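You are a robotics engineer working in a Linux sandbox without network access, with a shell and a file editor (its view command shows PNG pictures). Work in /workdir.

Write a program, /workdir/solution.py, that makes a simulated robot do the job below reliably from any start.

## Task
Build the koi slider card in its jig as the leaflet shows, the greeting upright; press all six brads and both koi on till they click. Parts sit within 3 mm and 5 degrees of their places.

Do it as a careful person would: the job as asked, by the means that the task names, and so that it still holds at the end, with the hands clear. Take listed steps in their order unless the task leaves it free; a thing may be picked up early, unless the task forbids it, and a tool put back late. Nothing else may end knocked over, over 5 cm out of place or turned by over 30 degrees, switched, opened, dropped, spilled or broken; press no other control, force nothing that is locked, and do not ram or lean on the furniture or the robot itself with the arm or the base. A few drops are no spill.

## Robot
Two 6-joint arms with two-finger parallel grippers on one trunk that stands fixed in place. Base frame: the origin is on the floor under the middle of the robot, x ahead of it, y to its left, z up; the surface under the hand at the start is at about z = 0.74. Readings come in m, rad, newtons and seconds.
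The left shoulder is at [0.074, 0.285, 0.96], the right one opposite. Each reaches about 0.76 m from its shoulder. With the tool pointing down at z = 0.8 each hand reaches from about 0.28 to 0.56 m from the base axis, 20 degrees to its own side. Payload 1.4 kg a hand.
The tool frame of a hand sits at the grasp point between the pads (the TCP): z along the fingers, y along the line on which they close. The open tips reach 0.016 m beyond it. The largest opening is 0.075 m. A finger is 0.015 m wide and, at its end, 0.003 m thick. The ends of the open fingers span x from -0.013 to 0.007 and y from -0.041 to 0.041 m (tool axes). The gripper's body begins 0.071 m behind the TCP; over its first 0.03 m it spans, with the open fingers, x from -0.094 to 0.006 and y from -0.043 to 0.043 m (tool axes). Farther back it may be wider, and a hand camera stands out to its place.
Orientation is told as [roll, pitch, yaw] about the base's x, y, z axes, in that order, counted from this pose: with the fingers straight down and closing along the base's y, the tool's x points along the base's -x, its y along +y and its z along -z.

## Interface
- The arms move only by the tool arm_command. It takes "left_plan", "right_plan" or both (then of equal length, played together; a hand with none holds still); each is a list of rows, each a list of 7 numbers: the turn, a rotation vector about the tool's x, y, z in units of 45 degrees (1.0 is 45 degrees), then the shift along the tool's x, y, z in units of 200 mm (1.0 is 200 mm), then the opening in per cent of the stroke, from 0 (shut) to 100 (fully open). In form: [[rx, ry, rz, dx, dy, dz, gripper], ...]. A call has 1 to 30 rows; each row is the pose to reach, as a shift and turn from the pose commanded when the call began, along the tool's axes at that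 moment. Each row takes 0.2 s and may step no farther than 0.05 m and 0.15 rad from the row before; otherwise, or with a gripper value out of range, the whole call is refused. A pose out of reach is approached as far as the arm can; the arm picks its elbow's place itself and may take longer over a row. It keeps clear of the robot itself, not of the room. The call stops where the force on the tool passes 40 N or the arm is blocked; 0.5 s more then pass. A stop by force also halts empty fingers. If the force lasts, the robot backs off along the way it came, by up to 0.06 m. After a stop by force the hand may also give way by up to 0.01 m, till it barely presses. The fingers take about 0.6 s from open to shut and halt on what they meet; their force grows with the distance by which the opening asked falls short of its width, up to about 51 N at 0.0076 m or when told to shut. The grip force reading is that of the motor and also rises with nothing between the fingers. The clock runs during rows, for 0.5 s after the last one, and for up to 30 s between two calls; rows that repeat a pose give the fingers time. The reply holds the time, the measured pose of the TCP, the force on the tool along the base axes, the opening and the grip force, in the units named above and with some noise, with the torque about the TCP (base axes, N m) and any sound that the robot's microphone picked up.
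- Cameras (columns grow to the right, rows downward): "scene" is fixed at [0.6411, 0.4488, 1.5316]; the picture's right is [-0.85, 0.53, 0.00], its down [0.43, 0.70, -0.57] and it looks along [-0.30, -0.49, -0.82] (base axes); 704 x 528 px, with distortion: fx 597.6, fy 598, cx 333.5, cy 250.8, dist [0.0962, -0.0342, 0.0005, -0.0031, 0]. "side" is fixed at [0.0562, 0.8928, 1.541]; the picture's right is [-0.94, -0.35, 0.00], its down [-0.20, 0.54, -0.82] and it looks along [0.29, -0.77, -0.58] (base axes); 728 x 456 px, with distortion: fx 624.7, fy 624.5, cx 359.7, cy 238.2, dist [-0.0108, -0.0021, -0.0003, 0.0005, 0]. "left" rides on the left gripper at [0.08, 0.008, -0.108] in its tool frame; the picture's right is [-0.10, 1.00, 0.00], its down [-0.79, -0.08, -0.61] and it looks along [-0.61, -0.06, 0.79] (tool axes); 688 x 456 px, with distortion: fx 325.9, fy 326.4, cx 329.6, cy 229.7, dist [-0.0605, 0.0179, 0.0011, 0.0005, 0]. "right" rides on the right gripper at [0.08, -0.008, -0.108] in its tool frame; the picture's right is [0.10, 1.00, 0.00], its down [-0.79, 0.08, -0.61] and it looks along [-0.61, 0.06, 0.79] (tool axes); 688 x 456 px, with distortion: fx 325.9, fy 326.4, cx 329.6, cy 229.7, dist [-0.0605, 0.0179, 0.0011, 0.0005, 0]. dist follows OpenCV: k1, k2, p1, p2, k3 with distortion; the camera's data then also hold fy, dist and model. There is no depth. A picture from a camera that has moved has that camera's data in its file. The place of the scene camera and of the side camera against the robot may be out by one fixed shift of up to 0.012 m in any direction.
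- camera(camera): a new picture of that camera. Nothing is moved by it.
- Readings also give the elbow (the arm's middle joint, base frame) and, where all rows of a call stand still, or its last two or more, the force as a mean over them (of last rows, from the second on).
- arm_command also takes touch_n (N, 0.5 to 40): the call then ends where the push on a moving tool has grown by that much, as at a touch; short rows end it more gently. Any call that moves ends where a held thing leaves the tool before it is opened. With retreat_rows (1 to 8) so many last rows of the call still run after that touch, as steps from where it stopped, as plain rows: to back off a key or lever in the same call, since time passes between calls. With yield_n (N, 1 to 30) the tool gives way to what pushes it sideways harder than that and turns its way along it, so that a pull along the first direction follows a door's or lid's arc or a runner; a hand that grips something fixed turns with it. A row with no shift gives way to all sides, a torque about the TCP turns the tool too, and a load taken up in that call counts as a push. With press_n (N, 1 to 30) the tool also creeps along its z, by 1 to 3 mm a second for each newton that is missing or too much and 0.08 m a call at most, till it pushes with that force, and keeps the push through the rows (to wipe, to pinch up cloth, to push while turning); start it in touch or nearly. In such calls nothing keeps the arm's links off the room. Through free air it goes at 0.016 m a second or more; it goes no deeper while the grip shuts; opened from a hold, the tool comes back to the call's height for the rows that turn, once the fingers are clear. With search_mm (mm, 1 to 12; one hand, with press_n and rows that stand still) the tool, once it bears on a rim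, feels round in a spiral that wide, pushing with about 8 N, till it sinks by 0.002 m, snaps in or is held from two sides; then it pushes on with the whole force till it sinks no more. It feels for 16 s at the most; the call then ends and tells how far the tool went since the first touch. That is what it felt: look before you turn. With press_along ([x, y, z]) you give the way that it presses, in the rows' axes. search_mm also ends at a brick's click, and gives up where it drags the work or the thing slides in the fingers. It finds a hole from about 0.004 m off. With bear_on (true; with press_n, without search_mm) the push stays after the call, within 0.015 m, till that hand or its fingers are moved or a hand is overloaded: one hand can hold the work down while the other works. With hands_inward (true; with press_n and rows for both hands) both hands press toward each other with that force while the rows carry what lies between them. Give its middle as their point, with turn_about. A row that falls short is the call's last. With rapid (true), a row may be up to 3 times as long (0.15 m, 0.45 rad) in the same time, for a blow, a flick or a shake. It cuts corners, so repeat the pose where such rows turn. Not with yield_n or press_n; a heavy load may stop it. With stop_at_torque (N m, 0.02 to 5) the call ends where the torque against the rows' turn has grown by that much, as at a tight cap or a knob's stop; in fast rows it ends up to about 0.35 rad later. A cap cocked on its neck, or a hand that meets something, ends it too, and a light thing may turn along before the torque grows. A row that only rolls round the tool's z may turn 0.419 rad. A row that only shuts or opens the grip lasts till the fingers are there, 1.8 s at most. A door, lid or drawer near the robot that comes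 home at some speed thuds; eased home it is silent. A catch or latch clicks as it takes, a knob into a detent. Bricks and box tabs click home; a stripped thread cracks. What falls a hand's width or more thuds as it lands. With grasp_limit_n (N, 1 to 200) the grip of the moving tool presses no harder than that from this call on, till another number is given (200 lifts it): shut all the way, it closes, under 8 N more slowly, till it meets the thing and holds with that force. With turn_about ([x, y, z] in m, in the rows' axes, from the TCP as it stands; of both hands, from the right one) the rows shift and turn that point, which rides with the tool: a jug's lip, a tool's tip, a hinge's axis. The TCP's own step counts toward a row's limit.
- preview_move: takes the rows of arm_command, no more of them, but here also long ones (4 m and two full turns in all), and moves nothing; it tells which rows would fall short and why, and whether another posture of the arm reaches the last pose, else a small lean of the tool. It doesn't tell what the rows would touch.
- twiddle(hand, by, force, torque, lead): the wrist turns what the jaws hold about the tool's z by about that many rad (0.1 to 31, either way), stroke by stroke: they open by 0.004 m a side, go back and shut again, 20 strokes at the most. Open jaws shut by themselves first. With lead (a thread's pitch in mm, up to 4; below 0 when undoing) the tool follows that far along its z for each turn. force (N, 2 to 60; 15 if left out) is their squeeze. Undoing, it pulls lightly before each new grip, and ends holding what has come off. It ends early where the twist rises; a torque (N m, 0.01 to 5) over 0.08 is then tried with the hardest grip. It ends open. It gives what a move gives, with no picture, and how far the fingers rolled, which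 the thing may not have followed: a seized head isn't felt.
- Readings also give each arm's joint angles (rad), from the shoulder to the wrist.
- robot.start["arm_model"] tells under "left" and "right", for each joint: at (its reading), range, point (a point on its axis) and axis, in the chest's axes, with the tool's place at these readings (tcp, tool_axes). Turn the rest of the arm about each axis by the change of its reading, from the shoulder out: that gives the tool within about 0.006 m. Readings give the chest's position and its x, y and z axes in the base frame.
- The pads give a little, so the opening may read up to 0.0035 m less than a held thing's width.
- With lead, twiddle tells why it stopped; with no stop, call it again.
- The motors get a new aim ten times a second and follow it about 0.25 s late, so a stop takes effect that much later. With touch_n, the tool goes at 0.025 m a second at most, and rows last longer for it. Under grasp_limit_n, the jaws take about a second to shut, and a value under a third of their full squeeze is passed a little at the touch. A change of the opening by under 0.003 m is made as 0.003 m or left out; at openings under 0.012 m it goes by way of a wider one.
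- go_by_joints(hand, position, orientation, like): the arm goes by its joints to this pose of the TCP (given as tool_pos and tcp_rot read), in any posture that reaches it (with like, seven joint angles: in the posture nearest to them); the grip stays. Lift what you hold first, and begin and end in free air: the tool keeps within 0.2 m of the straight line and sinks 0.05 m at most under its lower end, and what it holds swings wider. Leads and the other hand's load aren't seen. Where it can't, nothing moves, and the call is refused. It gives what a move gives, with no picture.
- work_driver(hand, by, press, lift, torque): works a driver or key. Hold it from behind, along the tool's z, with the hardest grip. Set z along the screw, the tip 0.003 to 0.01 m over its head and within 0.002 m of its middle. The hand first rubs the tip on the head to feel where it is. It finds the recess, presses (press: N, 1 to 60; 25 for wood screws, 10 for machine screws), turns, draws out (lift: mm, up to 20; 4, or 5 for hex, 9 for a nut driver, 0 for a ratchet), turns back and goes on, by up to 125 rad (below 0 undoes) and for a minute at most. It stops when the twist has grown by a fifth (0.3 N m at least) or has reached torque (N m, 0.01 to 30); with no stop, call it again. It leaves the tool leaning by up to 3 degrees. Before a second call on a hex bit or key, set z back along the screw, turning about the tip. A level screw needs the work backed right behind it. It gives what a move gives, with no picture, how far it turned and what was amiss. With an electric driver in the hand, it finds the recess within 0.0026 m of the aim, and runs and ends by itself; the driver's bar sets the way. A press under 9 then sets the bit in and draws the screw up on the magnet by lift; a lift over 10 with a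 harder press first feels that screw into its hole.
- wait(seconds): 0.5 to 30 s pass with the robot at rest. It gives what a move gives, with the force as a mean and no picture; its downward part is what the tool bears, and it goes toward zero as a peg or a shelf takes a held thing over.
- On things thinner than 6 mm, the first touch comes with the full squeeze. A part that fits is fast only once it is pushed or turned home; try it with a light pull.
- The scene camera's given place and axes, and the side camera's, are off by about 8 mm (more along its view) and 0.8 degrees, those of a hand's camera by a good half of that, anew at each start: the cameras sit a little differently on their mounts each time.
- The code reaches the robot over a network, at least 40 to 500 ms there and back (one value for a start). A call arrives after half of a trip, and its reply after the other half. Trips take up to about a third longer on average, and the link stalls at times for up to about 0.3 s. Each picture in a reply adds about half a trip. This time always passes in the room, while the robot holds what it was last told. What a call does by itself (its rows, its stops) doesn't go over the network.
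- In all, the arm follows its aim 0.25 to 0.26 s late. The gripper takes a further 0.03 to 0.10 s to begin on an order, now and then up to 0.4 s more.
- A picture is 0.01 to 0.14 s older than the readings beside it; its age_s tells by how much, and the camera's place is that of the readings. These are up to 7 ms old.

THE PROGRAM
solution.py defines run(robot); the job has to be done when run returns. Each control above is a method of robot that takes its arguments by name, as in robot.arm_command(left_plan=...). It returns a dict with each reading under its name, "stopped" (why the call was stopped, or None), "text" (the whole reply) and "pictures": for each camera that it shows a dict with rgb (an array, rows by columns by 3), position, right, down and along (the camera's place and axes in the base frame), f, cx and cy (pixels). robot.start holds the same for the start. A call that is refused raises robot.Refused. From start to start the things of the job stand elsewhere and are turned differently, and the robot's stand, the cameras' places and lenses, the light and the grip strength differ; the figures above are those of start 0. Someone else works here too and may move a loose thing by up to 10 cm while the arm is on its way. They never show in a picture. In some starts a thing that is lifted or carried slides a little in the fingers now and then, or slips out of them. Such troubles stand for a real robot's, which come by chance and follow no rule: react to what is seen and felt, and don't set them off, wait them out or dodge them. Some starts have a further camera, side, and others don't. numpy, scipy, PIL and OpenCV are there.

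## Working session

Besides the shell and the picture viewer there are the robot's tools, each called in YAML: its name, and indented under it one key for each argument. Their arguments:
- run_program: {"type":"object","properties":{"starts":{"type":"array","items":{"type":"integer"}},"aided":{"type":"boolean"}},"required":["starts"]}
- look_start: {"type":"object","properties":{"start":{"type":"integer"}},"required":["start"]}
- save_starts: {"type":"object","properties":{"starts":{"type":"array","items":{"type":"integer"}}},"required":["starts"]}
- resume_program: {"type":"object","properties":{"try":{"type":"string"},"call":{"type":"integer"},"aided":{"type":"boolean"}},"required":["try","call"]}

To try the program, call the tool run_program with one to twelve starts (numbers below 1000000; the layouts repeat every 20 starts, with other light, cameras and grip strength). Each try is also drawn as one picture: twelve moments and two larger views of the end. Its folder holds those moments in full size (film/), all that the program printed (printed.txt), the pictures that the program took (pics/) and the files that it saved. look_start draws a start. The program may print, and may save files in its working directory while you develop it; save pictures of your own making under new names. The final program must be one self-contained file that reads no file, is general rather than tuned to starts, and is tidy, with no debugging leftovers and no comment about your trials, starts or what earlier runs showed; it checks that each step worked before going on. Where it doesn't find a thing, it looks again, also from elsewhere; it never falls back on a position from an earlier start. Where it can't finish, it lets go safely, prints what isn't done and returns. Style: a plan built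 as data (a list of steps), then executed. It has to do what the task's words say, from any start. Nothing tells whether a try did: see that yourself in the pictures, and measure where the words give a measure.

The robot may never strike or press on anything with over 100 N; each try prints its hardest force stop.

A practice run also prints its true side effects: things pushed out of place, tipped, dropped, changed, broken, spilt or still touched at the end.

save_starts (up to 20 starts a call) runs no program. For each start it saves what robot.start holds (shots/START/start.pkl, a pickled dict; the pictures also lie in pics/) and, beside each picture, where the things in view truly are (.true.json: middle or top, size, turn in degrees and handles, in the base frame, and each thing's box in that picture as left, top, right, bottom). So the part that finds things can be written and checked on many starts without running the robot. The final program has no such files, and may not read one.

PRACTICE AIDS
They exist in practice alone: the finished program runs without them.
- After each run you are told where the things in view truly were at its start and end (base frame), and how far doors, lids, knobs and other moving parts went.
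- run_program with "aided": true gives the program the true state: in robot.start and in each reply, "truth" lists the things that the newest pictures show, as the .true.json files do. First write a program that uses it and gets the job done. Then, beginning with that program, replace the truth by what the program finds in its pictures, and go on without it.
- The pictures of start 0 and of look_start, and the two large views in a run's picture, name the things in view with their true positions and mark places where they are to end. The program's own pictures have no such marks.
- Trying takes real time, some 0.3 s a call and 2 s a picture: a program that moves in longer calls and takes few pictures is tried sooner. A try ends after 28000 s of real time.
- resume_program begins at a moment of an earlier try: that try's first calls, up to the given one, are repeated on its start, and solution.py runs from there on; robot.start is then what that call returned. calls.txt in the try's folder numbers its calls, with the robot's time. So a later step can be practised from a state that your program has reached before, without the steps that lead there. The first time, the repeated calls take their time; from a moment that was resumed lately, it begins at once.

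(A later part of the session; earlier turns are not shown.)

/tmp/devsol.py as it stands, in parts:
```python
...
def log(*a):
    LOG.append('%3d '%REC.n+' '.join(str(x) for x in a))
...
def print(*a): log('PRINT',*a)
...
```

run_program:
  starts: [340,341,343,344,345,346,349,351,353,356,357,358]

```text
start 340: the program ran to its end; ended at 1548 s after 955 calls; force stops 0; side effects: none; picture: runs/064_start340/film.png
truly, at the start (base frame, m): black spacer strip middle [0.559, -0.3, 0.761], turned -90.0 degrees; black spacer strip middle [0.511, -0.3, 0.761], turned -90.0 degrees; black spacer strip middle [0.463, -0.3, 0.761], turned -90.0 degrees; mint green inked band middle [0.472, 0.19, 0.76], turned -90.0 degrees; teal inked band middle [0.397, 0.19, 0.76], turned -90.0 degrees; blue inked band middle [0.547, 0.19, 0.76], turned -90.0 degrees; greeting banner middle [0.327, 0.19, 0.76], turned -90.0 degrees; lily pad middle [0.327, -0.245, 0.76], turned -90.0 degrees; white slider middle [0.383, -0.036, 0.755], turned -130.0 degrees; lily pad middle [0.327, -0.345, 0.76], turned -90.0 degrees; white slider middle [0.382, 0.015, 0.755], turned 57.0 degrees; orange koi middle [0.397, -0.242, 0.761], turned -90.0 degrees; orange koi middle [0.397, -0.342, 0.761], turned -90.0 degrees; gold brad middle [0.39, -0.174, 0.754], turned -125.0 degrees; gold brad middle [0.598, 0.039, 0.745], turned -145.0 degrees; gold brad middle [0.313, -0.137, 0.754], turned -117.0 degrees
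truly, at the end (base frame, m): black spacer strip middle [0.442, -0.056, 0.754], turned -90.0 degrees; black spacer strip middle [0.486, -0.055, 0.754], turned -90.0 degrees; black spacer strip middle [0.531, -0.055, 0.754], turned -90.0 degrees; mint green inked band middle [0.532, -0.056, 0.757], turned -90.0 degrees; teal inked band middle [0.487, -0.055, 0.757], turned -90.0 degrees; blue inked band middle [0.442, -0.056, 0.757], turned -90.0 degrees; greeting banner middle [0.442, -0.056, 0.76], turned -90.0 degrees; lily pad middle [0.531, 0.019, 0.76], turned -90.0 degrees; white slider middle [0.507, -0.056, 0.758], turned -88.0 degrees; lily pad middle [0.53, -0.129, 0.76], turned -89.0 degrees; white slider middle [0.464, -0.056, 0.758], turned -19.0 degrees; orange koi middle [0.464, -0.053, 0.764], turned -90.0 degrees; orange koi middle [0.507, -0.054, 0.764], turned -90.0 degrees; gold brad middle [0.487, 0.019, 0.765], turned 54.0 degrees; gold brad middle [0.443, 0.019, 0.768], turned -175.0 degrees; gold brad middle [0.531, 0.019, 0.768], turned -87.0 degrees
press brad on the near right pin: the brad is on its head
press koi on the near slider: the koi is not where it was

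start 341: the program ran to its end; ended at 1973 s after 1117 calls; force stops 0; side effects: none; picture: runs/064_start341/film.png
truly, at the start (base frame, m): black spacer strip middle [0.559, -0.15, 0.761], turned -90.0 degrees; black spacer strip middle [0.511, -0.15, 0.761], turned -90.0 degrees; black spacer strip middle [0.463, -0.15, 0.761], turned -90.0 degrees; mint green inked band middle [0.472, 0.34, 0.76], turned -90.0 degrees; teal inked band middle [0.397, 0.34, 0.76], turned -90.0 degrees; blue inked band middle [0.547, 0.34, 0.76], turned -90.0 degrees; greeting banner middle [0.327, 0.34, 0.76], turned -90.0 degrees; lily pad middle [0.327, -0.095, 0.76], turned -90.0 degrees; white slider middle [0.437, 0.221, 0.755], turned -16.0 degrees; lily pad middle [0.327, -0.195, 0.76], turned -90.0 degrees; white slider middle [0.373, 0.09, 0.755], turned 66.0 degrees; orange koi middle [0.397, -0.092, 0.761], turned -90.0 degrees; orange koi middle [0.397, -0.192, 0.761], turned -90.0 degrees; gold brad middle [0.288, 0.333, 0.754], turned 72.0 degrees; gold brad middle [0.381, 0.017, 0.754], turned -44.0 degrees; gold brad middle [0.579, 0.181, 0.754], turned -37.0 degrees
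truly, at the end (base frame, m): black spacer strip middle [0.443, 0.095, 0.754], turned -90.0 degrees; black spacer strip middle [0.488, 0.095, 0.754], turned -90.0 degrees; black spacer strip middle [0.532, 0.095, 0.754], turned -90.0 degrees; mint green inked band middle [0.531, 0.095, 0.757], turned -90.0 degrees; teal inked band middle [0.488, 0.096, 0.757], turned -90.0 degrees; blue inked band middle [0.444, 0.095, 0.757], turned -90.0 degrees; greeting banner middle [0.444, 0.095, 0.76], turned -90.0 degrees; lily pad middle [0.531, 0.17, 0.76], turned -89.0 degrees; white slider middle [0.509, 0.098, 0.758], turned -91.0 degrees; lily pad middle [0.531, 0.021, 0.76], turned -90.0 degrees; white slider middle [0.466, 0.096, 0.758], turned 78.0 degrees; orange koi middle [0.509, 0.1, 0.764], turned -90.0 degrees; orange koi middle [0.466, 0.099, 0.764], turned -91.0 degrees; gold brad middle [0.531, 0.022, 0.768], turned -78.0 degrees; gold brad middle [0.531, 0.17, 0.768], turned -73.0 degrees; gold brad middle [0.487, 0.022, 0.765], turned -62.0 degrees
lay mint band on the far strip: the left arm was stopped (stopped in row 3 (left hand): the held thing left the tool; the commanded pose is now the measured one)
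lay banner on the near pins: the banner is not where it was
press koi on the near slider: the koi does not go on

start 343: the program ran to its end; ended at 2142 s after 1050 calls; force stops 0; side effects: none; picture: runs/064_start343/film.png
truly, at the start (base frame, m): black spacer strip middle [0.659, -0.3, 0.761], turned -90.0 degrees; black spacer strip middle [0.611, -0.3, 0.761], turned -90.0 degrees; black spacer strip middle [0.563, -0.3, 0.761], turned -90.0 degrees; mint green inked band middle [0.572, 0.19, 0.76], turned -90.0 degrees; teal inked band middle [0.497, 0.19, 0.76], turned -90.0 degrees; blue inked band middle [0.647, 0.19, 0.76], turned -90.0 degrees; greeting banner middle [0.427, 0.19, 0.76], turned -90.0 degrees; lily pad middle [0.427, -0.245, 0.76], turned -90.0 degrees; white slider middle [0.47, -0.015, 0.755], turned -90.0 degrees; lily pad middle [0.427, -0.345, 0.76], turned -90.0 degrees; white slider middle [0.47, -0.095, 0.755], turned -90.0 degrees; orange koi middle [0.497, -0.242, 0.761], turned -90.0 degrees; orange koi middle [0.497, -0.342, 0.761], turned -90.0 degrees; gold brad middle [0.366, -0.16, 0.745], turned 24.0 degrees; gold brad middle [0.685, 0.055, 0.754], turned 8.0 degrees; gold brad middle [0.379, -0.012, 0.754], turned -100.0 degrees
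truly, at the end (base frame, m): black spacer strip middle [0.543, -0.055, 0.754], turned -90.0 degrees; black spacer strip middle [0.588, -0.055, 0.754], turned -90.0 degrees; black spacer strip middle [0.632, -0.055, 0.754], turned -90.0 degrees; mint green inked band middle [0.632, -0.056, 0.757], turned -90.0 degrees; teal inked band middle [0.588, -0.055, 0.757], turned -90.0 degrees; blue inked band middle [0.543, -0.056, 0.757], turned -90.0 degrees; greeting banner middle [0.543, -0.055, 0.76], turned -90.0 degrees; lily pad middle [0.632, 0.019, 0.76], turned -90.0 degrees; white slider middle [0.565, -0.055, 0.758], turned 45.0 degrees; lily pad middle [0.631, -0.129, 0.76], turned -90.0 degrees; white slider middle [0.609, -0.056, 0.758], turned -89.0 degrees; orange koi middle [0.565, -0.053, 0.764], turned -88.0 degrees; orange koi middle [0.609, -0.053, 0.764], turned -90.0 degrees; gold brad middle [0.588, -0.129, 0.765], turned 38.0 degrees; gold brad middle [0.544, 0.019, 0.768], turned 51.0 degrees; gold brad middle [0.632, 0.019, 0.768], turned -86.0 degrees

start 344: the program ran to its end; ended at 1637 s after 897 calls; force stops 0; side effects: none; picture: runs/064_start344/film.png
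truly, at the start (base frame, m): black spacer strip middle [0.609, -0.25, 0.761], turned -90.0 degrees; black spacer strip middle [0.561, -0.25, 0.761], turned -90.0 degrees; black spacer strip middle [0.513, -0.25, 0.761], turned -90.0 degrees; mint green inked band middle [0.522, 0.24, 0.76], turned -90.0 degrees; teal inked band middle [0.447, 0.24, 0.76], turned -90.0 degrees; blue inked band middle [0.597, 0.24, 0.76], turned -90.0 degrees; greeting banner middle [0.377, 0.24, 0.76], turned -90.0 degrees; lily pad middle [0.377, -0.195, 0.76], turned -90.0 degrees; white slider middle [0.417, 0.092, 0.755], turned -78.0 degrees; lily pad middle [0.377, -0.295, 0.76], turned -90.0 degrees; white slider middle [0.42, -0.045, 0.755], turned -90.0 degrees; orange koi middle [0.447, -0.192, 0.761], turned -90.0 degrees; orange koi middle [0.447, -0.292, 0.761], turned -90.0 degrees; gold brad middle [0.341, 0.33, 0.754], turned -94.0 degrees; gold brad middle [0.475, -0.141, 0.754], turned -89.0 degrees; gold brad middle [0.61, 0.124, 0.754], turned 113.0 degrees
truly, at the end (base frame, m): black spacer strip middle [0.493, -0.005, 0.754], turned -90.0 degrees; black spacer strip middle [0.582, -0.005, 0.754], turned -90.0 degrees; black spacer strip middle [0.538, -0.005, 0.754], turned -90.0 degrees; mint green inked band middle [0.582, -0.004, 0.757], turned -90.0 degrees; teal inked band middle [0.538, -0.005, 0.757], turned -90.0 degrees; blue inked band middle [0.493, -0.005, 0.757], turned -90.0 degrees; greeting banner middle [0.493, -0.005, 0.76], turned -90.0 degrees; lily pad middle [0.582, 0.069, 0.76], turned -89.0 degrees; white slider middle [0.514, -0.005, 0.758], turned -95.0 degrees; lily pad middle [0.581, -0.078, 0.76], turned -90.0 degrees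; white slider middle [0.559, -0.005, 0.758], turned -77.0 degrees; orange koi middle [0.514, -0.002, 0.764], turned -90.0 degrees; orange koi middle [0.559, -0.003, 0.764], turned -92.0 degrees; gold brad middle [0.582, 0.069, 0.768], turned -61.0 degrees; gold brad middle [0.494, 0.069, 0.768], turned -29.0 degrees; gold brad middle [0.538, 0.069, 0.765], turned 97.0 degrees

start 345: the program ran to its end; ended at 1482 s after 871 calls; force stops 0; side effects: none; picture: runs/064_start345/film.png
truly, at the start (base frame, m): black spacer strip middle [0.559, -0.25, 0.761], turned -90.0 degrees; black spacer strip middle [0.511, -0.25, 0.761], turned -90.0 degrees; black spacer strip middle [0.463, -0.25, 0.761], turned -90.0 degrees; mint green inked band middle [0.472, 0.24, 0.76], turned -90.0 degrees; teal inked band middle [0.397, 0.24, 0.76], turned -90.0 degrees; blue inked band middle [0.547, 0.24, 0.76], turned -90.0 degrees; greeting banner middle [0.327, 0.24, 0.76], turned -90.0 degrees; lily pad middle [0.327, -0.195, 0.76], turned -90.0 degrees; white slider middle [0.434, 0.119, 0.755], turned 15.0 degrees; lily pad middle [0.327, -0.295, 0.76], turned -90.0 degrees; white slider middle [0.387, -0.009, 0.755], turned 152.0 degrees; orange koi middle [0.397, -0.192, 0.761], turned -90.0 degrees; orange koi middle [0.397, -0.292, 0.761], turned -90.0 degrees; gold brad middle [0.351, 0.081, 0.754], turned 116.0 degrees; gold brad middle [0.521, 0.12, 0.754], turned 100.0 degrees; gold brad middle [0.386, -0.107, 0.754], turned 65.0 degrees
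truly, at the end (base frame, m): black spacer strip middle [0.444, -0.004, 0.754], turned -90.0 degrees; black spacer strip middle [0.532, -0.004, 0.754], turned -90.0 degrees; black spacer strip middle [0.488, -0.005, 0.754], turned -90.0 degrees; mint green inked band middle [0.532, -0.005, 0.757], turned -90.0 degrees; teal inked band middle [0.488, -0.005, 0.757], turned -90.0 degrees; blue inked band middle [0.444, -0.005, 0.757], turned -90.0 degrees; greeting banner middle [0.443, -0.004, 0.76], turned -90.0 degrees; lily pad middle [0.532, 0.07, 0.76], turned -90.0 degrees; white slider middle [0.466, -0.004, 0.758], turned 120.0 degrees; lily pad middle [0.532, -0.078, 0.76], turned -90.0 degrees; white slider middle [0.51, -0.004, 0.758], turned 151.0 degrees; orange koi middle [0.466, -0.002, 0.764], turned -91.0 degrees; orange koi middle [0.51, -0.001, 0.764], turned -90.0 degrees; gold brad middle [0.532, 0.069, 0.768], turned -33.0 degrees; gold brad middle [0.488, 0.069, 0.765], turned -80.0 degrees; gold brad middle [0.488, -0.079, 0.765], turned 140.0 degrees

start 346: the program ran to its end; ended at 2427 s after 1175 calls; force stops 0; side effects: none; picture: runs/064_start346/film.png
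truly, at the start (base frame, m): black spacer strip middle [0.659, -0.15, 0.761], turned -90.0 degrees; black spacer strip middle [0.611, -0.15, 0.761], turned -90.0 degrees; black spacer strip middle [0.563, -0.15, 0.761], turned -90.0 degrees; mint green inked band middle [0.572, 0.34, 0.76], turned -90.0 degrees; teal inked band middle [0.497, 0.34, 0.76], turned -90.0 degrees; blue inked band middle [0.647, 0.34, 0.76], turned -90.0 degrees; greeting banner middle [0.427, 0.34, 0.76], turned -90.0 degrees; lily pad middle [0.427, -0.095, 0.76], turned -90.0 degrees; white slider middle [0.474, 0.218, 0.755], turned 61.0 degrees; lily pad middle [0.427, -0.195, 0.76], turned -90.0 degrees; white slider middle [0.47, 0.055, 0.755], turned -90.0 degrees; orange koi middle [0.497, -0.092, 0.761], turned -90.0 degrees; orange koi middle [0.497, -0.192, 0.761], turned -90.0 degrees; gold brad middle [0.659, 0.217, 0.754], turned -29.0 degrees; gold brad middle [0.365, 0.376, 0.745], turned 147.0 degrees; gold brad middle [0.36, -0.004, 0.745], turned 1.0 degrees
truly, at the end (base frame, m): black spacer strip middle [0.543, 0.095, 0.754], turned -90.0 degrees; black spacer strip middle [0.588, 0.095, 0.754], turned -90.0 degrees; black spacer strip middle [0.632, 0.095, 0.754], turned -90.0 degrees; mint green inked band middle [0.632, 0.095, 0.757], turned -90.0 degrees; teal inked band middle [0.588, 0.095, 0.757], turned -90.0 degrees; blue inked band middle [0.544, 0.095, 0.757], turned -90.0 degrees; greeting banner middle [0.543, 0.094, 0.76], turned -90.0 degrees; lily pad middle [0.632, 0.169, 0.76], turned -90.0 degrees; white slider middle [0.565, 0.095, 0.758], turned 75.0 degrees; lily pad middle [0.632, 0.02, 0.76], turned -90.0 degrees; white slider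 middle [0.609, 0.094, 0.758], turned -79.0 degrees; orange koi middle [0.609, 0.096, 0.764], turned -93.0 degrees; orange koi middle [0.565, 0.097, 0.764], turned -89.0 degrees; gold brad middle [0.632, 0.021, 0.768], turned -58.0 degrees; gold brad middle [0.588, 0.021, 0.765], turned 118.0 degrees; gold brad middle [0.544, 0.169, 0.768], turned 76.0 degrees
press brad on the near right pin: the brad is not where it was

start 349: the program ran to its end; ended at 2181 s after 1130 calls; force stops 0; side effects: none; picture: runs/064_start349/film.png
truly, at the start (base frame, m): black spacer strip middle [0.609, -0.1, 0.761], turned -90.0 degrees; black spacer strip middle [0.561, -0.1, 0.761], turned -90.0 degrees; black spacer strip middle [0.513, -0.1, 0.761], turned -90.0 degrees; mint green inked band middle [0.522, 0.39, 0.76], turned -90.0 degrees; teal inked band middle [0.447, 0.39, 0.76], turned -90.0 degrees; blue inked band middle [0.597, 0.39, 0.76], turned -90.0 degrees; greeting banner middle [0.377, 0.39, 0.76], turned -90.0 degrees; lily pad middle [0.377, -0.045, 0.76], turned -90.0 degrees; white slider middle [0.437, 0.223, 0.755], turned 17.0 degrees; lily pad middle [0.377, -0.145, 0.76], turned -90.0 degrees; white slider middle [0.42, 0.105, 0.755], turned -90.0 degrees; orange koi middle [0.447, -0.042, 0.761], turned -90.0 degrees; orange koi middle [0.447, -0.142, 0.761], turned -90.0 degrees; gold brad middle [0.318, 0.266, 0.749], turned 120.0 degrees; gold brad middle [0.379, 0.175, 0.754], turned 165.0 degrees; gold brad middle [0.33, -0.071, 0.754], turned -134.0 degrees
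truly, at the end (base frame, m): black spacer strip middle [0.492, 0.144, 0.754], turned -90.0 degrees; black spacer strip middle [0.537, 0.144, 0.754], turned -90.0 degrees; black spacer strip middle [0.582, 0.144, 0.754], turned -90.0 degrees; mint green inked band middle [0.582, 0.144, 0.757], turned -90.0 degrees; teal inked band middle [0.537, 0.145, 0.757], turned -90.0 degrees; blue inked band middle [0.493, 0.145, 0.757], turned -90.0 degrees; greeting banner middle [0.493, 0.145, 0.76], turned -90.0 degrees; lily pad middle [0.582, 0.218, 0.76], turned -90.0 degrees; white slider middle [0.513, 0.147, 0.758], turned -42.0 degrees; lily pad middle [0.582, 0.07, 0.76], turned -90.0 degrees; white slider middle [0.558, 0.145, 0.758], turned 33.0 degrees; orange koi middle [0.558, 0.148, 0.764], turned -90.0 degrees; orange koi middle [0.513, 0.149, 0.764], turned -91.0 degrees; gold brad middle [0.493, 0.071, 0.768], turned -179.0 degrees; gold brad middle [0.581, 0.219, 0.768], turned -75.0 degrees; gold brad middle [0.537, 0.219, 0.765], turned -44.0 degrees
press brad on the near left pin: the brad is not where it was

start 351: the program ran to its end; ended at 1691 s after 834 calls; force stops 0; side effects: none; picture: runs/064_start351/film.png
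truly, at the start (base frame, m): black spacer strip middle [0.609, -0.3, 0.761], turned -90.0 degrees; black spacer strip middle [0.561, -0.3, 0.761], turned -90.0 degrees; black spacer strip middle [0.513, -0.3, 0.761], turned -90.0 degrees; mint green inked band middle [0.522, 0.19, 0.76], turned -90.0 degrees; teal inked band middle [0.447, 0.19, 0.76], turned -90.0 degrees; blue inked band middle [0.597, 0.19, 0.76], turned -90.0 degrees; greeting banner middle [0.377, 0.19, 0.76], turned -90.0 degrees; lily pad middle [0.377, -0.245, 0.76], turned -90.0 degrees; white slider middle [0.42, -0.015, 0.755], turned -90.0 degrees; lily pad middle [0.377, -0.345, 0.76], turned -90.0 degrees; white slider middle [0.423, -0.125, 0.755], turned 96.0 degrees; orange koi middle [0.447, -0.242, 0.761], turned -90.0 degrees; orange koi middle [0.447, -0.342, 0.761], turned -90.0 degrees; gold brad middle [0.364, 0.031, 0.754], turned 139.0 degrees; gold brad middle [0.369, -0.198, 0.754], turned 54.0 degrees; gold brad middle [0.329, 0.06, 0.754], turned 67.0 degrees
truly, at the end (base frame, m): black spacer strip middle [0.494, -0.054, 0.754], turned -90.0 degrees; black spacer strip middle [0.539, -0.054, 0.754], turned -90.0 degrees; black spacer strip middle [0.583, -0.054, 0.754], turned -90.0 degrees; mint green inked band middle [0.582, -0.054, 0.757], turned -90.0 degrees; teal inked band middle [0.538, -0.054, 0.757], turned -90.0 degrees; blue inked band middle [0.494, -0.055, 0.757], turned -90.0 degrees; greeting banner middle [0.493, -0.055, 0.76], turned -90.0 degrees; lily pad middle [0.582, 0.02, 0.76], turned -90.0 degrees; white slider middle [0.516, -0.054, 0.758], turned -134.0 degrees; lily pad middle [0.582, -0.128, 0.76], turned -90.0 degrees; white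 slider middle [0.56, -0.054, 0.758], turned 50.0 degrees; orange koi middle [0.56, -0.051, 0.764], turned -89.0 degrees; orange koi middle [0.516, -0.052, 0.764], turned -90.0 degrees; gold brad middle [0.582, 0.019, 0.768], turned 125.0 degrees; gold brad middle [0.582, -0.129, 0.768], turned 174.0 degrees; gold brad middle [0.538, -0.129, 0.765], turned 142.0 degrees

start 353: the program ran to its end; ended at 1446 s after 883 calls; force stops 0; side effects: none; picture: runs/064_start353/film.png
truly, at the start (base frame, m): black spacer strip middle [0.559, -0.1, 0.761], turned -90.0 degrees; black spacer strip middle [0.511, -0.1, 0.761], turned -90.0 degrees; black spacer strip middle [0.463, -0.1, 0.761], turned -90.0 degrees; mint green inked band middle [0.472, 0.39, 0.76], turned -90.0 degrees; teal inked band middle [0.397, 0.39, 0.76], turned -90.0 degrees; blue inked band middle [0.547, 0.39, 0.76], turned -90.0 degrees; greeting banner middle [0.327, 0.39, 0.76], turned -90.0 degrees; lily pad middle [0.327, -0.045, 0.76], turned -90.0 degrees; white slider middle [0.37, 0.185, 0.755], turned -90.0 degrees; lily pad middle [0.327, -0.145, 0.76], turned -90.0 degrees; white slider middle [0.375, 0.236, 0.755], turned 152.0 degrees; orange koi middle [0.397, -0.042, 0.761], turned -90.0 degrees; orange koi middle [0.397, -0.142, 0.761], turned -90.0 degrees; gold brad middle [0.6, 0.329, 0.745], turned 76.0 degrees; gold brad middle [0.311, 0.035, 0.754], turned -46.0 degrees; gold brad middle [0.358, -0.085, 0.754], turned 174.0 degrees
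truly, at the end (base frame, m): black spacer strip middle [0.443, 0.146, 0.754], turned -90.0 degrees; black spacer strip middle [0.486, 0.145, 0.754], turned -90.0 degrees; black spacer strip middle [0.531, 0.146, 0.754], turned -90.0 degrees; mint green inked band middle [0.532, 0.146, 0.757], turned -90.0 degrees; teal inked band middle [0.486, 0.146, 0.757], turned -90.0 degrees; blue inked band middle [0.442, 0.145, 0.757], turned -90.0 degrees; greeting banner middle [0.442, 0.145, 0.76], turned -90.0 degrees; lily pad middle [0.531, 0.219, 0.76], turned -90.0 degrees; white slider middle [0.507, 0.147, 0.758], turned -31.0 degrees; lily pad middle [0.531, 0.071, 0.76], turned -91.0 degrees; white slider middle [0.464, 0.146, 0.758], turned 152.0 degrees; orange koi middle [0.507, 0.149, 0.764], turned -90.0 degrees; orange koi middle [0.464, 0.148, 0.764], turned -91.0 degrees; gold brad middle [0.443, 0.22, 0.768], turned 59.0 degrees; gold brad middle [0.531, 0.219, 0.768], turned 59.0 degrees; gold brad middle [0.487, 0.219, 0.765], turned 131.0 degrees

start 356: the program ran to its end; ended at 1639 s after 853 calls; force stops 0; side effects: none; picture: runs/064_start356/film.png
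truly, at the start (base frame, m): black spacer strip middle [0.609, -0.2, 0.761], turned -90.0 degrees; black spacer strip middle [0.561, -0.2, 0.761], turned -90.0 degrees; black spacer strip middle [0.513, -0.2, 0.761], turned -90.0 degrees; mint green inked band middle [0.522, 0.29, 0.76], turned -90.0 degrees; teal inked band middle [0.447, 0.29, 0.76], turned -90.0 degrees; blue inked band middle [0.597, 0.29, 0.76], turned -90.0 degrees; greeting banner middle [0.377, 0.29, 0.76], turned -90.0 degrees; lily pad middle [0.377, -0.145, 0.76], turned -90.0 degrees; white slider middle [0.431, 0.137, 0.755], turned 4.0 degrees; lily pad middle [0.377, -0.245, 0.76], turned -90.0 degrees; white slider middle [0.42, 0.005, 0.755], turned -90.0 degrees; orange koi middle [0.447, -0.142, 0.761], turned -90.0 degrees; orange koi middle [0.447, -0.242, 0.761], turned -90.0 degrees; gold brad middle [0.382, 0.008, 0.754], turned 173.0 degrees; gold brad middle [0.428, -0.06, 0.754], turned -146.0 degrees; gold brad middle [0.599, -0.081, 0.754], turned 172.0 degrees
truly, at the end (base frame, m): black spacer strip middle [0.494, 0.045, 0.754], turned -90.0 degrees; black spacer strip middle [0.538, 0.046, 0.754], turned -90.0 degrees; black spacer strip middle [0.582, 0.046, 0.754], turned -90.0 degrees; mint green inked band middle [0.582, 0.045, 0.757], turned -90.0 degrees; teal inked band middle [0.538, 0.046, 0.757], turned -90.0 degrees; blue inked band middle [0.494, 0.045, 0.757], turned -90.0 degrees; greeting banner middle [0.493, 0.045, 0.76], turned -90.0 degrees; lily pad middle [0.582, 0.119, 0.76], turned -90.0 degrees; white slider middle [0.559, 0.046, 0.758], turned 35.0 degrees; lily pad middle [0.582, -0.028, 0.76], turned -90.0 degrees; white slider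 middle [0.515, 0.047, 0.758], turned 104.0 degrees; orange koi middle [0.515, 0.05, 0.764], turned -92.0 degrees; orange koi middle [0.559, 0.048, 0.764], turned -91.0 degrees; gold brad middle [0.538, 0.119, 0.765], turned 98.0 degrees; gold brad middle [0.582, -0.029, 0.768], turned -144.0 degrees; gold brad middle [0.494, -0.029, 0.768], turned -172.0 degrees
press brad on the far left pin: the brad is not where it was

start 357: the program ran to its end; ended at 1483 s after 881 calls; force stops 0; side effects: none; picture: runs/064_start357/film.png
truly, at the start (base frame, m): black spacer strip middle [0.559, -0.1, 0.761], turned -90.0 degrees; black spacer strip middle [0.511, -0.1, 0.761], turned -90.0 degrees; black spacer strip middle [0.463, -0.1, 0.761], turned -90.0 degrees; mint green inked band middle [0.472, 0.39, 0.76], turned -90.0 degrees; teal inked band middle [0.397, 0.39, 0.76], turned -90.0 degrees; blue inked band middle [0.547, 0.39, 0.76], turned -90.0 degrees; greeting banner middle [0.327, 0.39, 0.76], turned -90.0 degrees; lily pad middle [0.327, -0.045, 0.76], turned -90.0 degrees; white slider middle [0.377, 0.259, 0.755], turned 159.0 degrees; lily pad middle [0.327, -0.145, 0.76], turned -90.0 degrees; white slider middle [0.38, 0.2, 0.755], turned 20.0 degrees; orange koi middle [0.397, -0.042, 0.761], turned -90.0 degrees; orange koi middle [0.397, -0.142, 0.761], turned -90.0 degrees; gold brad middle [0.265, 0.445, 0.745], turned 126.0 degrees; gold brad middle [0.6, 0.134, 0.745], turned 14.0 degrees; gold brad middle [0.263, 0.292, 0.745], turned 45.0 degrees
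truly, at the end (base frame, m): black spacer strip middle [0.442, 0.145, 0.754], turned -90.0 degrees; black spacer strip middle [0.487, 0.145, 0.754], turned -90.0 degrees; mint green inked band middle [0.531, 0.145, 0.757], turned -90.0 degrees; teal inked band middle [0.487, 0.145, 0.757], turned -90.0 degrees; blue inked band middle [0.443, 0.145, 0.757], turned -90.0 degrees; greeting banner middle [0.442, 0.145, 0.76], turned -90.0 degrees; lily pad middle [0.531, 0.219, 0.76], turned -89.0 degrees; white slider middle [0.51, 0.144, 0.758], turned 97.0 degrees; lily pad middle [0.531, 0.072, 0.76], turned -90.0 degrees; white slider middle [0.464, 0.145, 0.758], turned 8.0 degrees; orange koi middle [0.51, 0.147, 0.764], turned -91.0 degrees; orange koi middle [0.464, 0.148, 0.764], turned -90.0 degrees; gold brad middle [0.443, 0.219, 0.768], turned 111.0 degrees; gold brad middle [0.487, 0.219, 0.765], turned 0.0 degrees; gold brad middle [0.531, 0.071, 0.768], turned -90.0 degrees; gold brad middle [0.531, 0.219, 0.768], turned 57.0 degrees

start 358: the program ran to its end; ended at 1709 s after 937 calls; force stops 0; side effects: none; picture: runs/064_start358/film.png
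truly, at the start (base frame, m): black spacer strip middle [0.509, -0.3, 0.761], turned -90.0 degrees; black spacer strip middle [0.461, -0.3, 0.761], turned -90.0 degrees; black spacer strip middle [0.413, -0.3, 0.761], turned -90.0 degrees; mint green inked band middle [0.422, 0.19, 0.76], turned -90.0 degrees; teal inked band middle [0.347, 0.19, 0.76], turned -90.0 degrees; blue inked band middle [0.497, 0.19, 0.76], turned -90.0 degrees; greeting banner middle [0.277, 0.19, 0.76], turned -90.0 degrees; lily pad middle [0.277, -0.245, 0.76], turned -90.0 degrees; white slider middle [0.33, 0.044, 0.755], turned -132.0 degrees; lily pad middle [0.277, -0.345, 0.76], turned -90.0 degrees; white slider middle [0.32, -0.095, 0.755], turned -90.0 degrees; orange koi middle [0.347, -0.242, 0.761], turned -90.0 degrees; orange koi middle [0.347, -0.342, 0.761], turned -90.0 degrees; gold brad middle [0.235, 0.224, 0.754], turned 127.0 degrees; gold brad middle [0.219, 0.107, 0.748], turned 111.0 degrees; gold brad middle [0.278, -0.07, 0.754], turned 76.0 degrees
truly, at the end (base frame, m): black spacer strip middle [0.393, -0.054, 0.754], turned -90.0 degrees; black spacer strip middle [0.436, -0.054, 0.754], turned -90.0 degrees; black spacer strip middle [0.481, -0.055, 0.754], turned -90.0 degrees; mint green inked band middle [0.481, -0.055, 0.757], turned -90.0 degrees; teal inked band middle [0.436, -0.054, 0.757], turned -90.0 degrees; blue inked band middle [0.393, -0.055, 0.757], turned -90.0 degrees; greeting banner middle [0.393, -0.055, 0.76], turned -90.0 degrees; lily pad middle [0.481, -0.129, 0.76], turned -93.0 degrees; white slider middle [0.458, -0.054, 0.758], turned 153.0 degrees; lily pad middle [0.481, 0.019, 0.76], turned -92.0 degrees; white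 slider middle [0.415, -0.053, 0.758], turned -101.0 degrees; orange koi middle [0.458, -0.052, 0.764], turned -91.0 degrees; orange koi middle [0.415, -0.051, 0.764], turned -90.0 degrees; gold brad middle [0.393, 0.019, 0.768], turned -1.0 degrees; gold brad middle [0.393, -0.129, 0.768], turned 139.0 degrees; gold brad middle [0.481, 0.019, 0.768], turned 16.0 degrees
press brad on the middle left pin: the brad does not click
```

```bash
cd /workdir; python3 - <<'E'
import glob,re,numpy as np
for name,pat in (('koi on stand (at pick)',r'=== koi \w+ at \[(.*?)\]'),('lily on stand (at pick)',r'=== lily pad \w+ at \[(.*?)\]'),('koi close fits',r'fit koi seen \d+ sup 0.[89]\d \[(.*?)\]'),('lily close fits',r'fit lily pad seen \d+ sup 0.[89]\d \[(.*?)\]')):
    D=[]
    for f in glob.glob('runs/04[678]*/log.txt')+glob.glob('runs/050*/log.txt'):
        for m in re.findall(pat,open(f).read()):
            p=np.array(m.split()[:3],float); x=-90 if 'koi' in name else -160
            for y in (-190,-290):
                if abs(p[0]-x)<3 and abs(p[1]-y)<3 and p[2]<(8.6 if 'koi' in name else 10.6): D.append(p[:2]-(x,y))
    D=np.array(D); print(name,len(D),np.median(D,0).round(2),D.std(0).round(2))
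# slider as located before the koi goes on, against the koi as located on it afterwards
E
grep -h "located" runs/050_start29[3-6]/log.txt | cut -c1-100; grep -c "does not go on\|does not click" runs/04[678]*/log.txt runs/050*/log.txt | awk -F: '{s+=$2} END{print s}'; grep -h "PRINT" runs/04[678]*/log.txt runs/050*/log.txt | grep koi | sed 's/.*PRINT//; s/ on the [a-z]* slider//' | sort | uniq -c
```

```text
koi on stand (at pick) 95 [-0.2 -0.8] [0.37 0.54]
lily on stand (at pick) 96 [-0.4 -0.3] [0.35 0.58]
koi close fits 118 [-0.2 -0.8] [0.38 0.63]
lily close fits 229 [-0.3 -0.2] [0.37 0.36]
712   located True slider [22.4 0.3 3 0 0 0] TRUE-est [0.6 -0.3 0] y-30 t0
763   located True slider [-23.3 -0.3 3 0 0 0] TRUE-est [0.3 -0.7 0] y150 t0
801   located True slider [-23.6 -1.2 3 0 0 0] TRUE-est [0.6 0.2 0] y150 t0
858   located True koi [23.4 0.4 10.5 0 0 1.5] TRUE-est [0.7 -0.3 0.5] y-89 t0
864   located True koi [-22.7 1.6 10.5 0 0 0] TRUE-est [0.7 -0.5 0.5] y-90 t0
750   located True slider [20.8 -0.8 3 0 0 0] TRUE-est [-0.8 0.8 0] y-120 t0
797   located True slider [-22.6 -0.2 3 0 0 0] TRUE-est [-0.4 0.2 0] y-105 t0
849   located True koi [22.7 0.7 10.5 0 0 0] TRUE-est [-0.7 0.4 0.5] y-91 t0
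855   located True koi [-21.9 1 10.5 0 0 0.2] TRUE-est [-0.1 0.1 0.5] y-90 t0
760   located True slider [21.8 -0.4 3 0 0 0] TRUE-est [0.2 0.4 0] y94 t0
813   located True slider [-21.9 -0.2 3 0 0 0] TRUE-est [-0.1 0.2 0] y153 t0
866   located True koi [23.7 1.5 10.5 0 0 -0.1] TRUE-est [0.3 0.5 0.5] y-91 t0
892   located True koi [23.5 0.5 10.5 0 0 -0.1] TRUE-est [0.5 0.6 0.5] y-91 t0
898   located True koi [-21.1 1.2 10.5 0 0 0] TRUE-est [0.2 -0.1 0.5] y-91 t0
756   located True slider [21.8 -0.5 3 0 0 0] TRUE-est [0.2 0.5 0] y34 t0
814   located True slider [-22.2 -1.2 3 0 0 0] TRUE-est [1.2 1.2 0] y105 t0
866   located True koi [22.7 -0.8 10.5 0 0 4] TRUE-est [-0.5 -0.1 0.5] y-86 t0
900   located True koi [21.6 -0.3 10.5 0 0 -0.4] TRUE-est [-0.6 0.3 0.5] y-91 t0
907   located True koi [-21.6 -1.1 10.5 0 0 0] TRUE-est [-0.4 0.2 0.5] y-90 t0
13
      5  not done: press koi
      6  not done: straighten koi
      4  press koi: the grip on the koi failed
      5  press koi: the koi does not click
      1  press koi: the koi does not go on
     15  press koi: the koi is not where it was
      1  press koi: the left arm was stopped (stopped in row 14 (left hand): the force on the tool passed its limit at 40 N (the readings are from after the stop); the commanded pose is now the measured one)
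      1  press koi: the right arm was stopped (stopped in row 1 (right hand): the held thing left the tool; the commanded pose is now the measured one)
      1  straighten koi: the grip on the koi failed
```

```bash
cd /workdir; cmp solution.py tmp/sol_064.py && echo same; grep -n "def koi" -A32 src/b_shapes.py; grep -n "PLACE_TOLERANCE" src/*.py; grep -n "Grip(" src/f_plan.py; ls; ls tries 2>/dev/null | tail -5
```

```text
same
53:def koi():
54-    """Its origin is under the middle of its socket; its head points along -y."""
55-    body = np.array([(0.8, -22.2), (3.8, -20), (5.6, -17), (6.7, -13), (6.9, -8), (6.3, -3), (5.1, 3), (3.5, 9),
56-                     (1.2, 18.2), (-1.9, 18.2), (-3.8, 14), (-5.1, 9), (-6, 3), (-5.9, -3), (-5.4, -8),
57-                     (-4.5, -13), (-3.2, -17), (-1.7, -20)])
58-    solids = [(prism(body, 9, 9.01), 'orange'), (prism(body * 1.03, 6, 9), 'peach'),
59-              (lathe([(7.5, 0), (7.5, 5.9)]), 'shade'),
60-              (prism(ring(1) * (3.1, 3.7) + (1.3, -7.5), 9, 9.02), 'white'),
61-              (prism(ring(1) * (2.5, 3.2) + (-1.1, 4.5), 9, 9.02), 'white')]
62-    for s in (-1, 1):
63-        tail = [(0, 16), (2.8 * s, 16.3), (7 * s, 22), (8.9 * s, 28.7), (0, 25.3)]
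64-        fin = [(6 * s, -2), (11.8 * s, -0.8), (10.7 * s, -8), (6 * s, -10.5)]
65-        solids += [(prism(tail, 6, 8.9), 'peach'), (prism(fin, 6, 8.9), 'peach')]
66-    return solids
67-
68-
69-def card():
70-    top = CARD_TOP
71-    solids = [(block(*np.outer(CARD_HALF, (-1, 1)), 0, top), 'white')]
72-    for x, colour in zip(ROWS.values(), ('mint', 'teal', 'blue')):
73-        solids.append((block((x - 12, x + 12), (-88, 88), top, top + 0.01), colour))
74-    for x in LANES.values():
75-        solids.append((prism(np.vstack([ring(8, x, 23), ring(8, x, -23)]), top, top + 0.01), 'amber'))
76-    return solids
77-
78-
79-def jig():
80-    """The board with all that is fixed on it."""
81-    solids = [(block(BOARD_X, BOARD_Y, -BOARD_THICK, 0), 'wood')] + card()
82-    for s, t in itertools.product((-1, 1), repeat=2):
83-        solids += [(block((50 * s, 79 * s), (92.5 * t, 101 * t), 0, 7), 'wood'),
84-                   (block((69.5 * s, 79 * s), (71 * t, 101 * t), 0, 7), 'wood'),
85-                   (block((14 * s, 30 * s), (34.5 * t, 41 * t), CARD_TOP, 6.9), 'white')]
src/g_job.py:45:PLACE_TOLERANCE, TURN_TOLERANCE = 2.2, np.radians(3)
src/g_job.py:230:            if norm(miss[:2]) < 0.5 * PLACE_TOLERANCE and abs(miss[5]) < 0.5 * TURN_TOLERANCE:
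src/g_job.py:245:        return norm(gap(seat, part.pose)[:2]) < PLACE_TOLERANCE
src/g_job.py:265:            if part.kind == step.kind and norm(gap(seat, part.pose) * (1, 1, 1, 0, 0, 50)) < PLACE_TOLERANCE:
src/g_job.py:383:                if norm(miss[:2]) < PLACE_TOLERANCE and abs(miss[5]) < TURN_TOLERANCE:
new
old
pics
runs
shots
solution.py
src
start0
tmp
```

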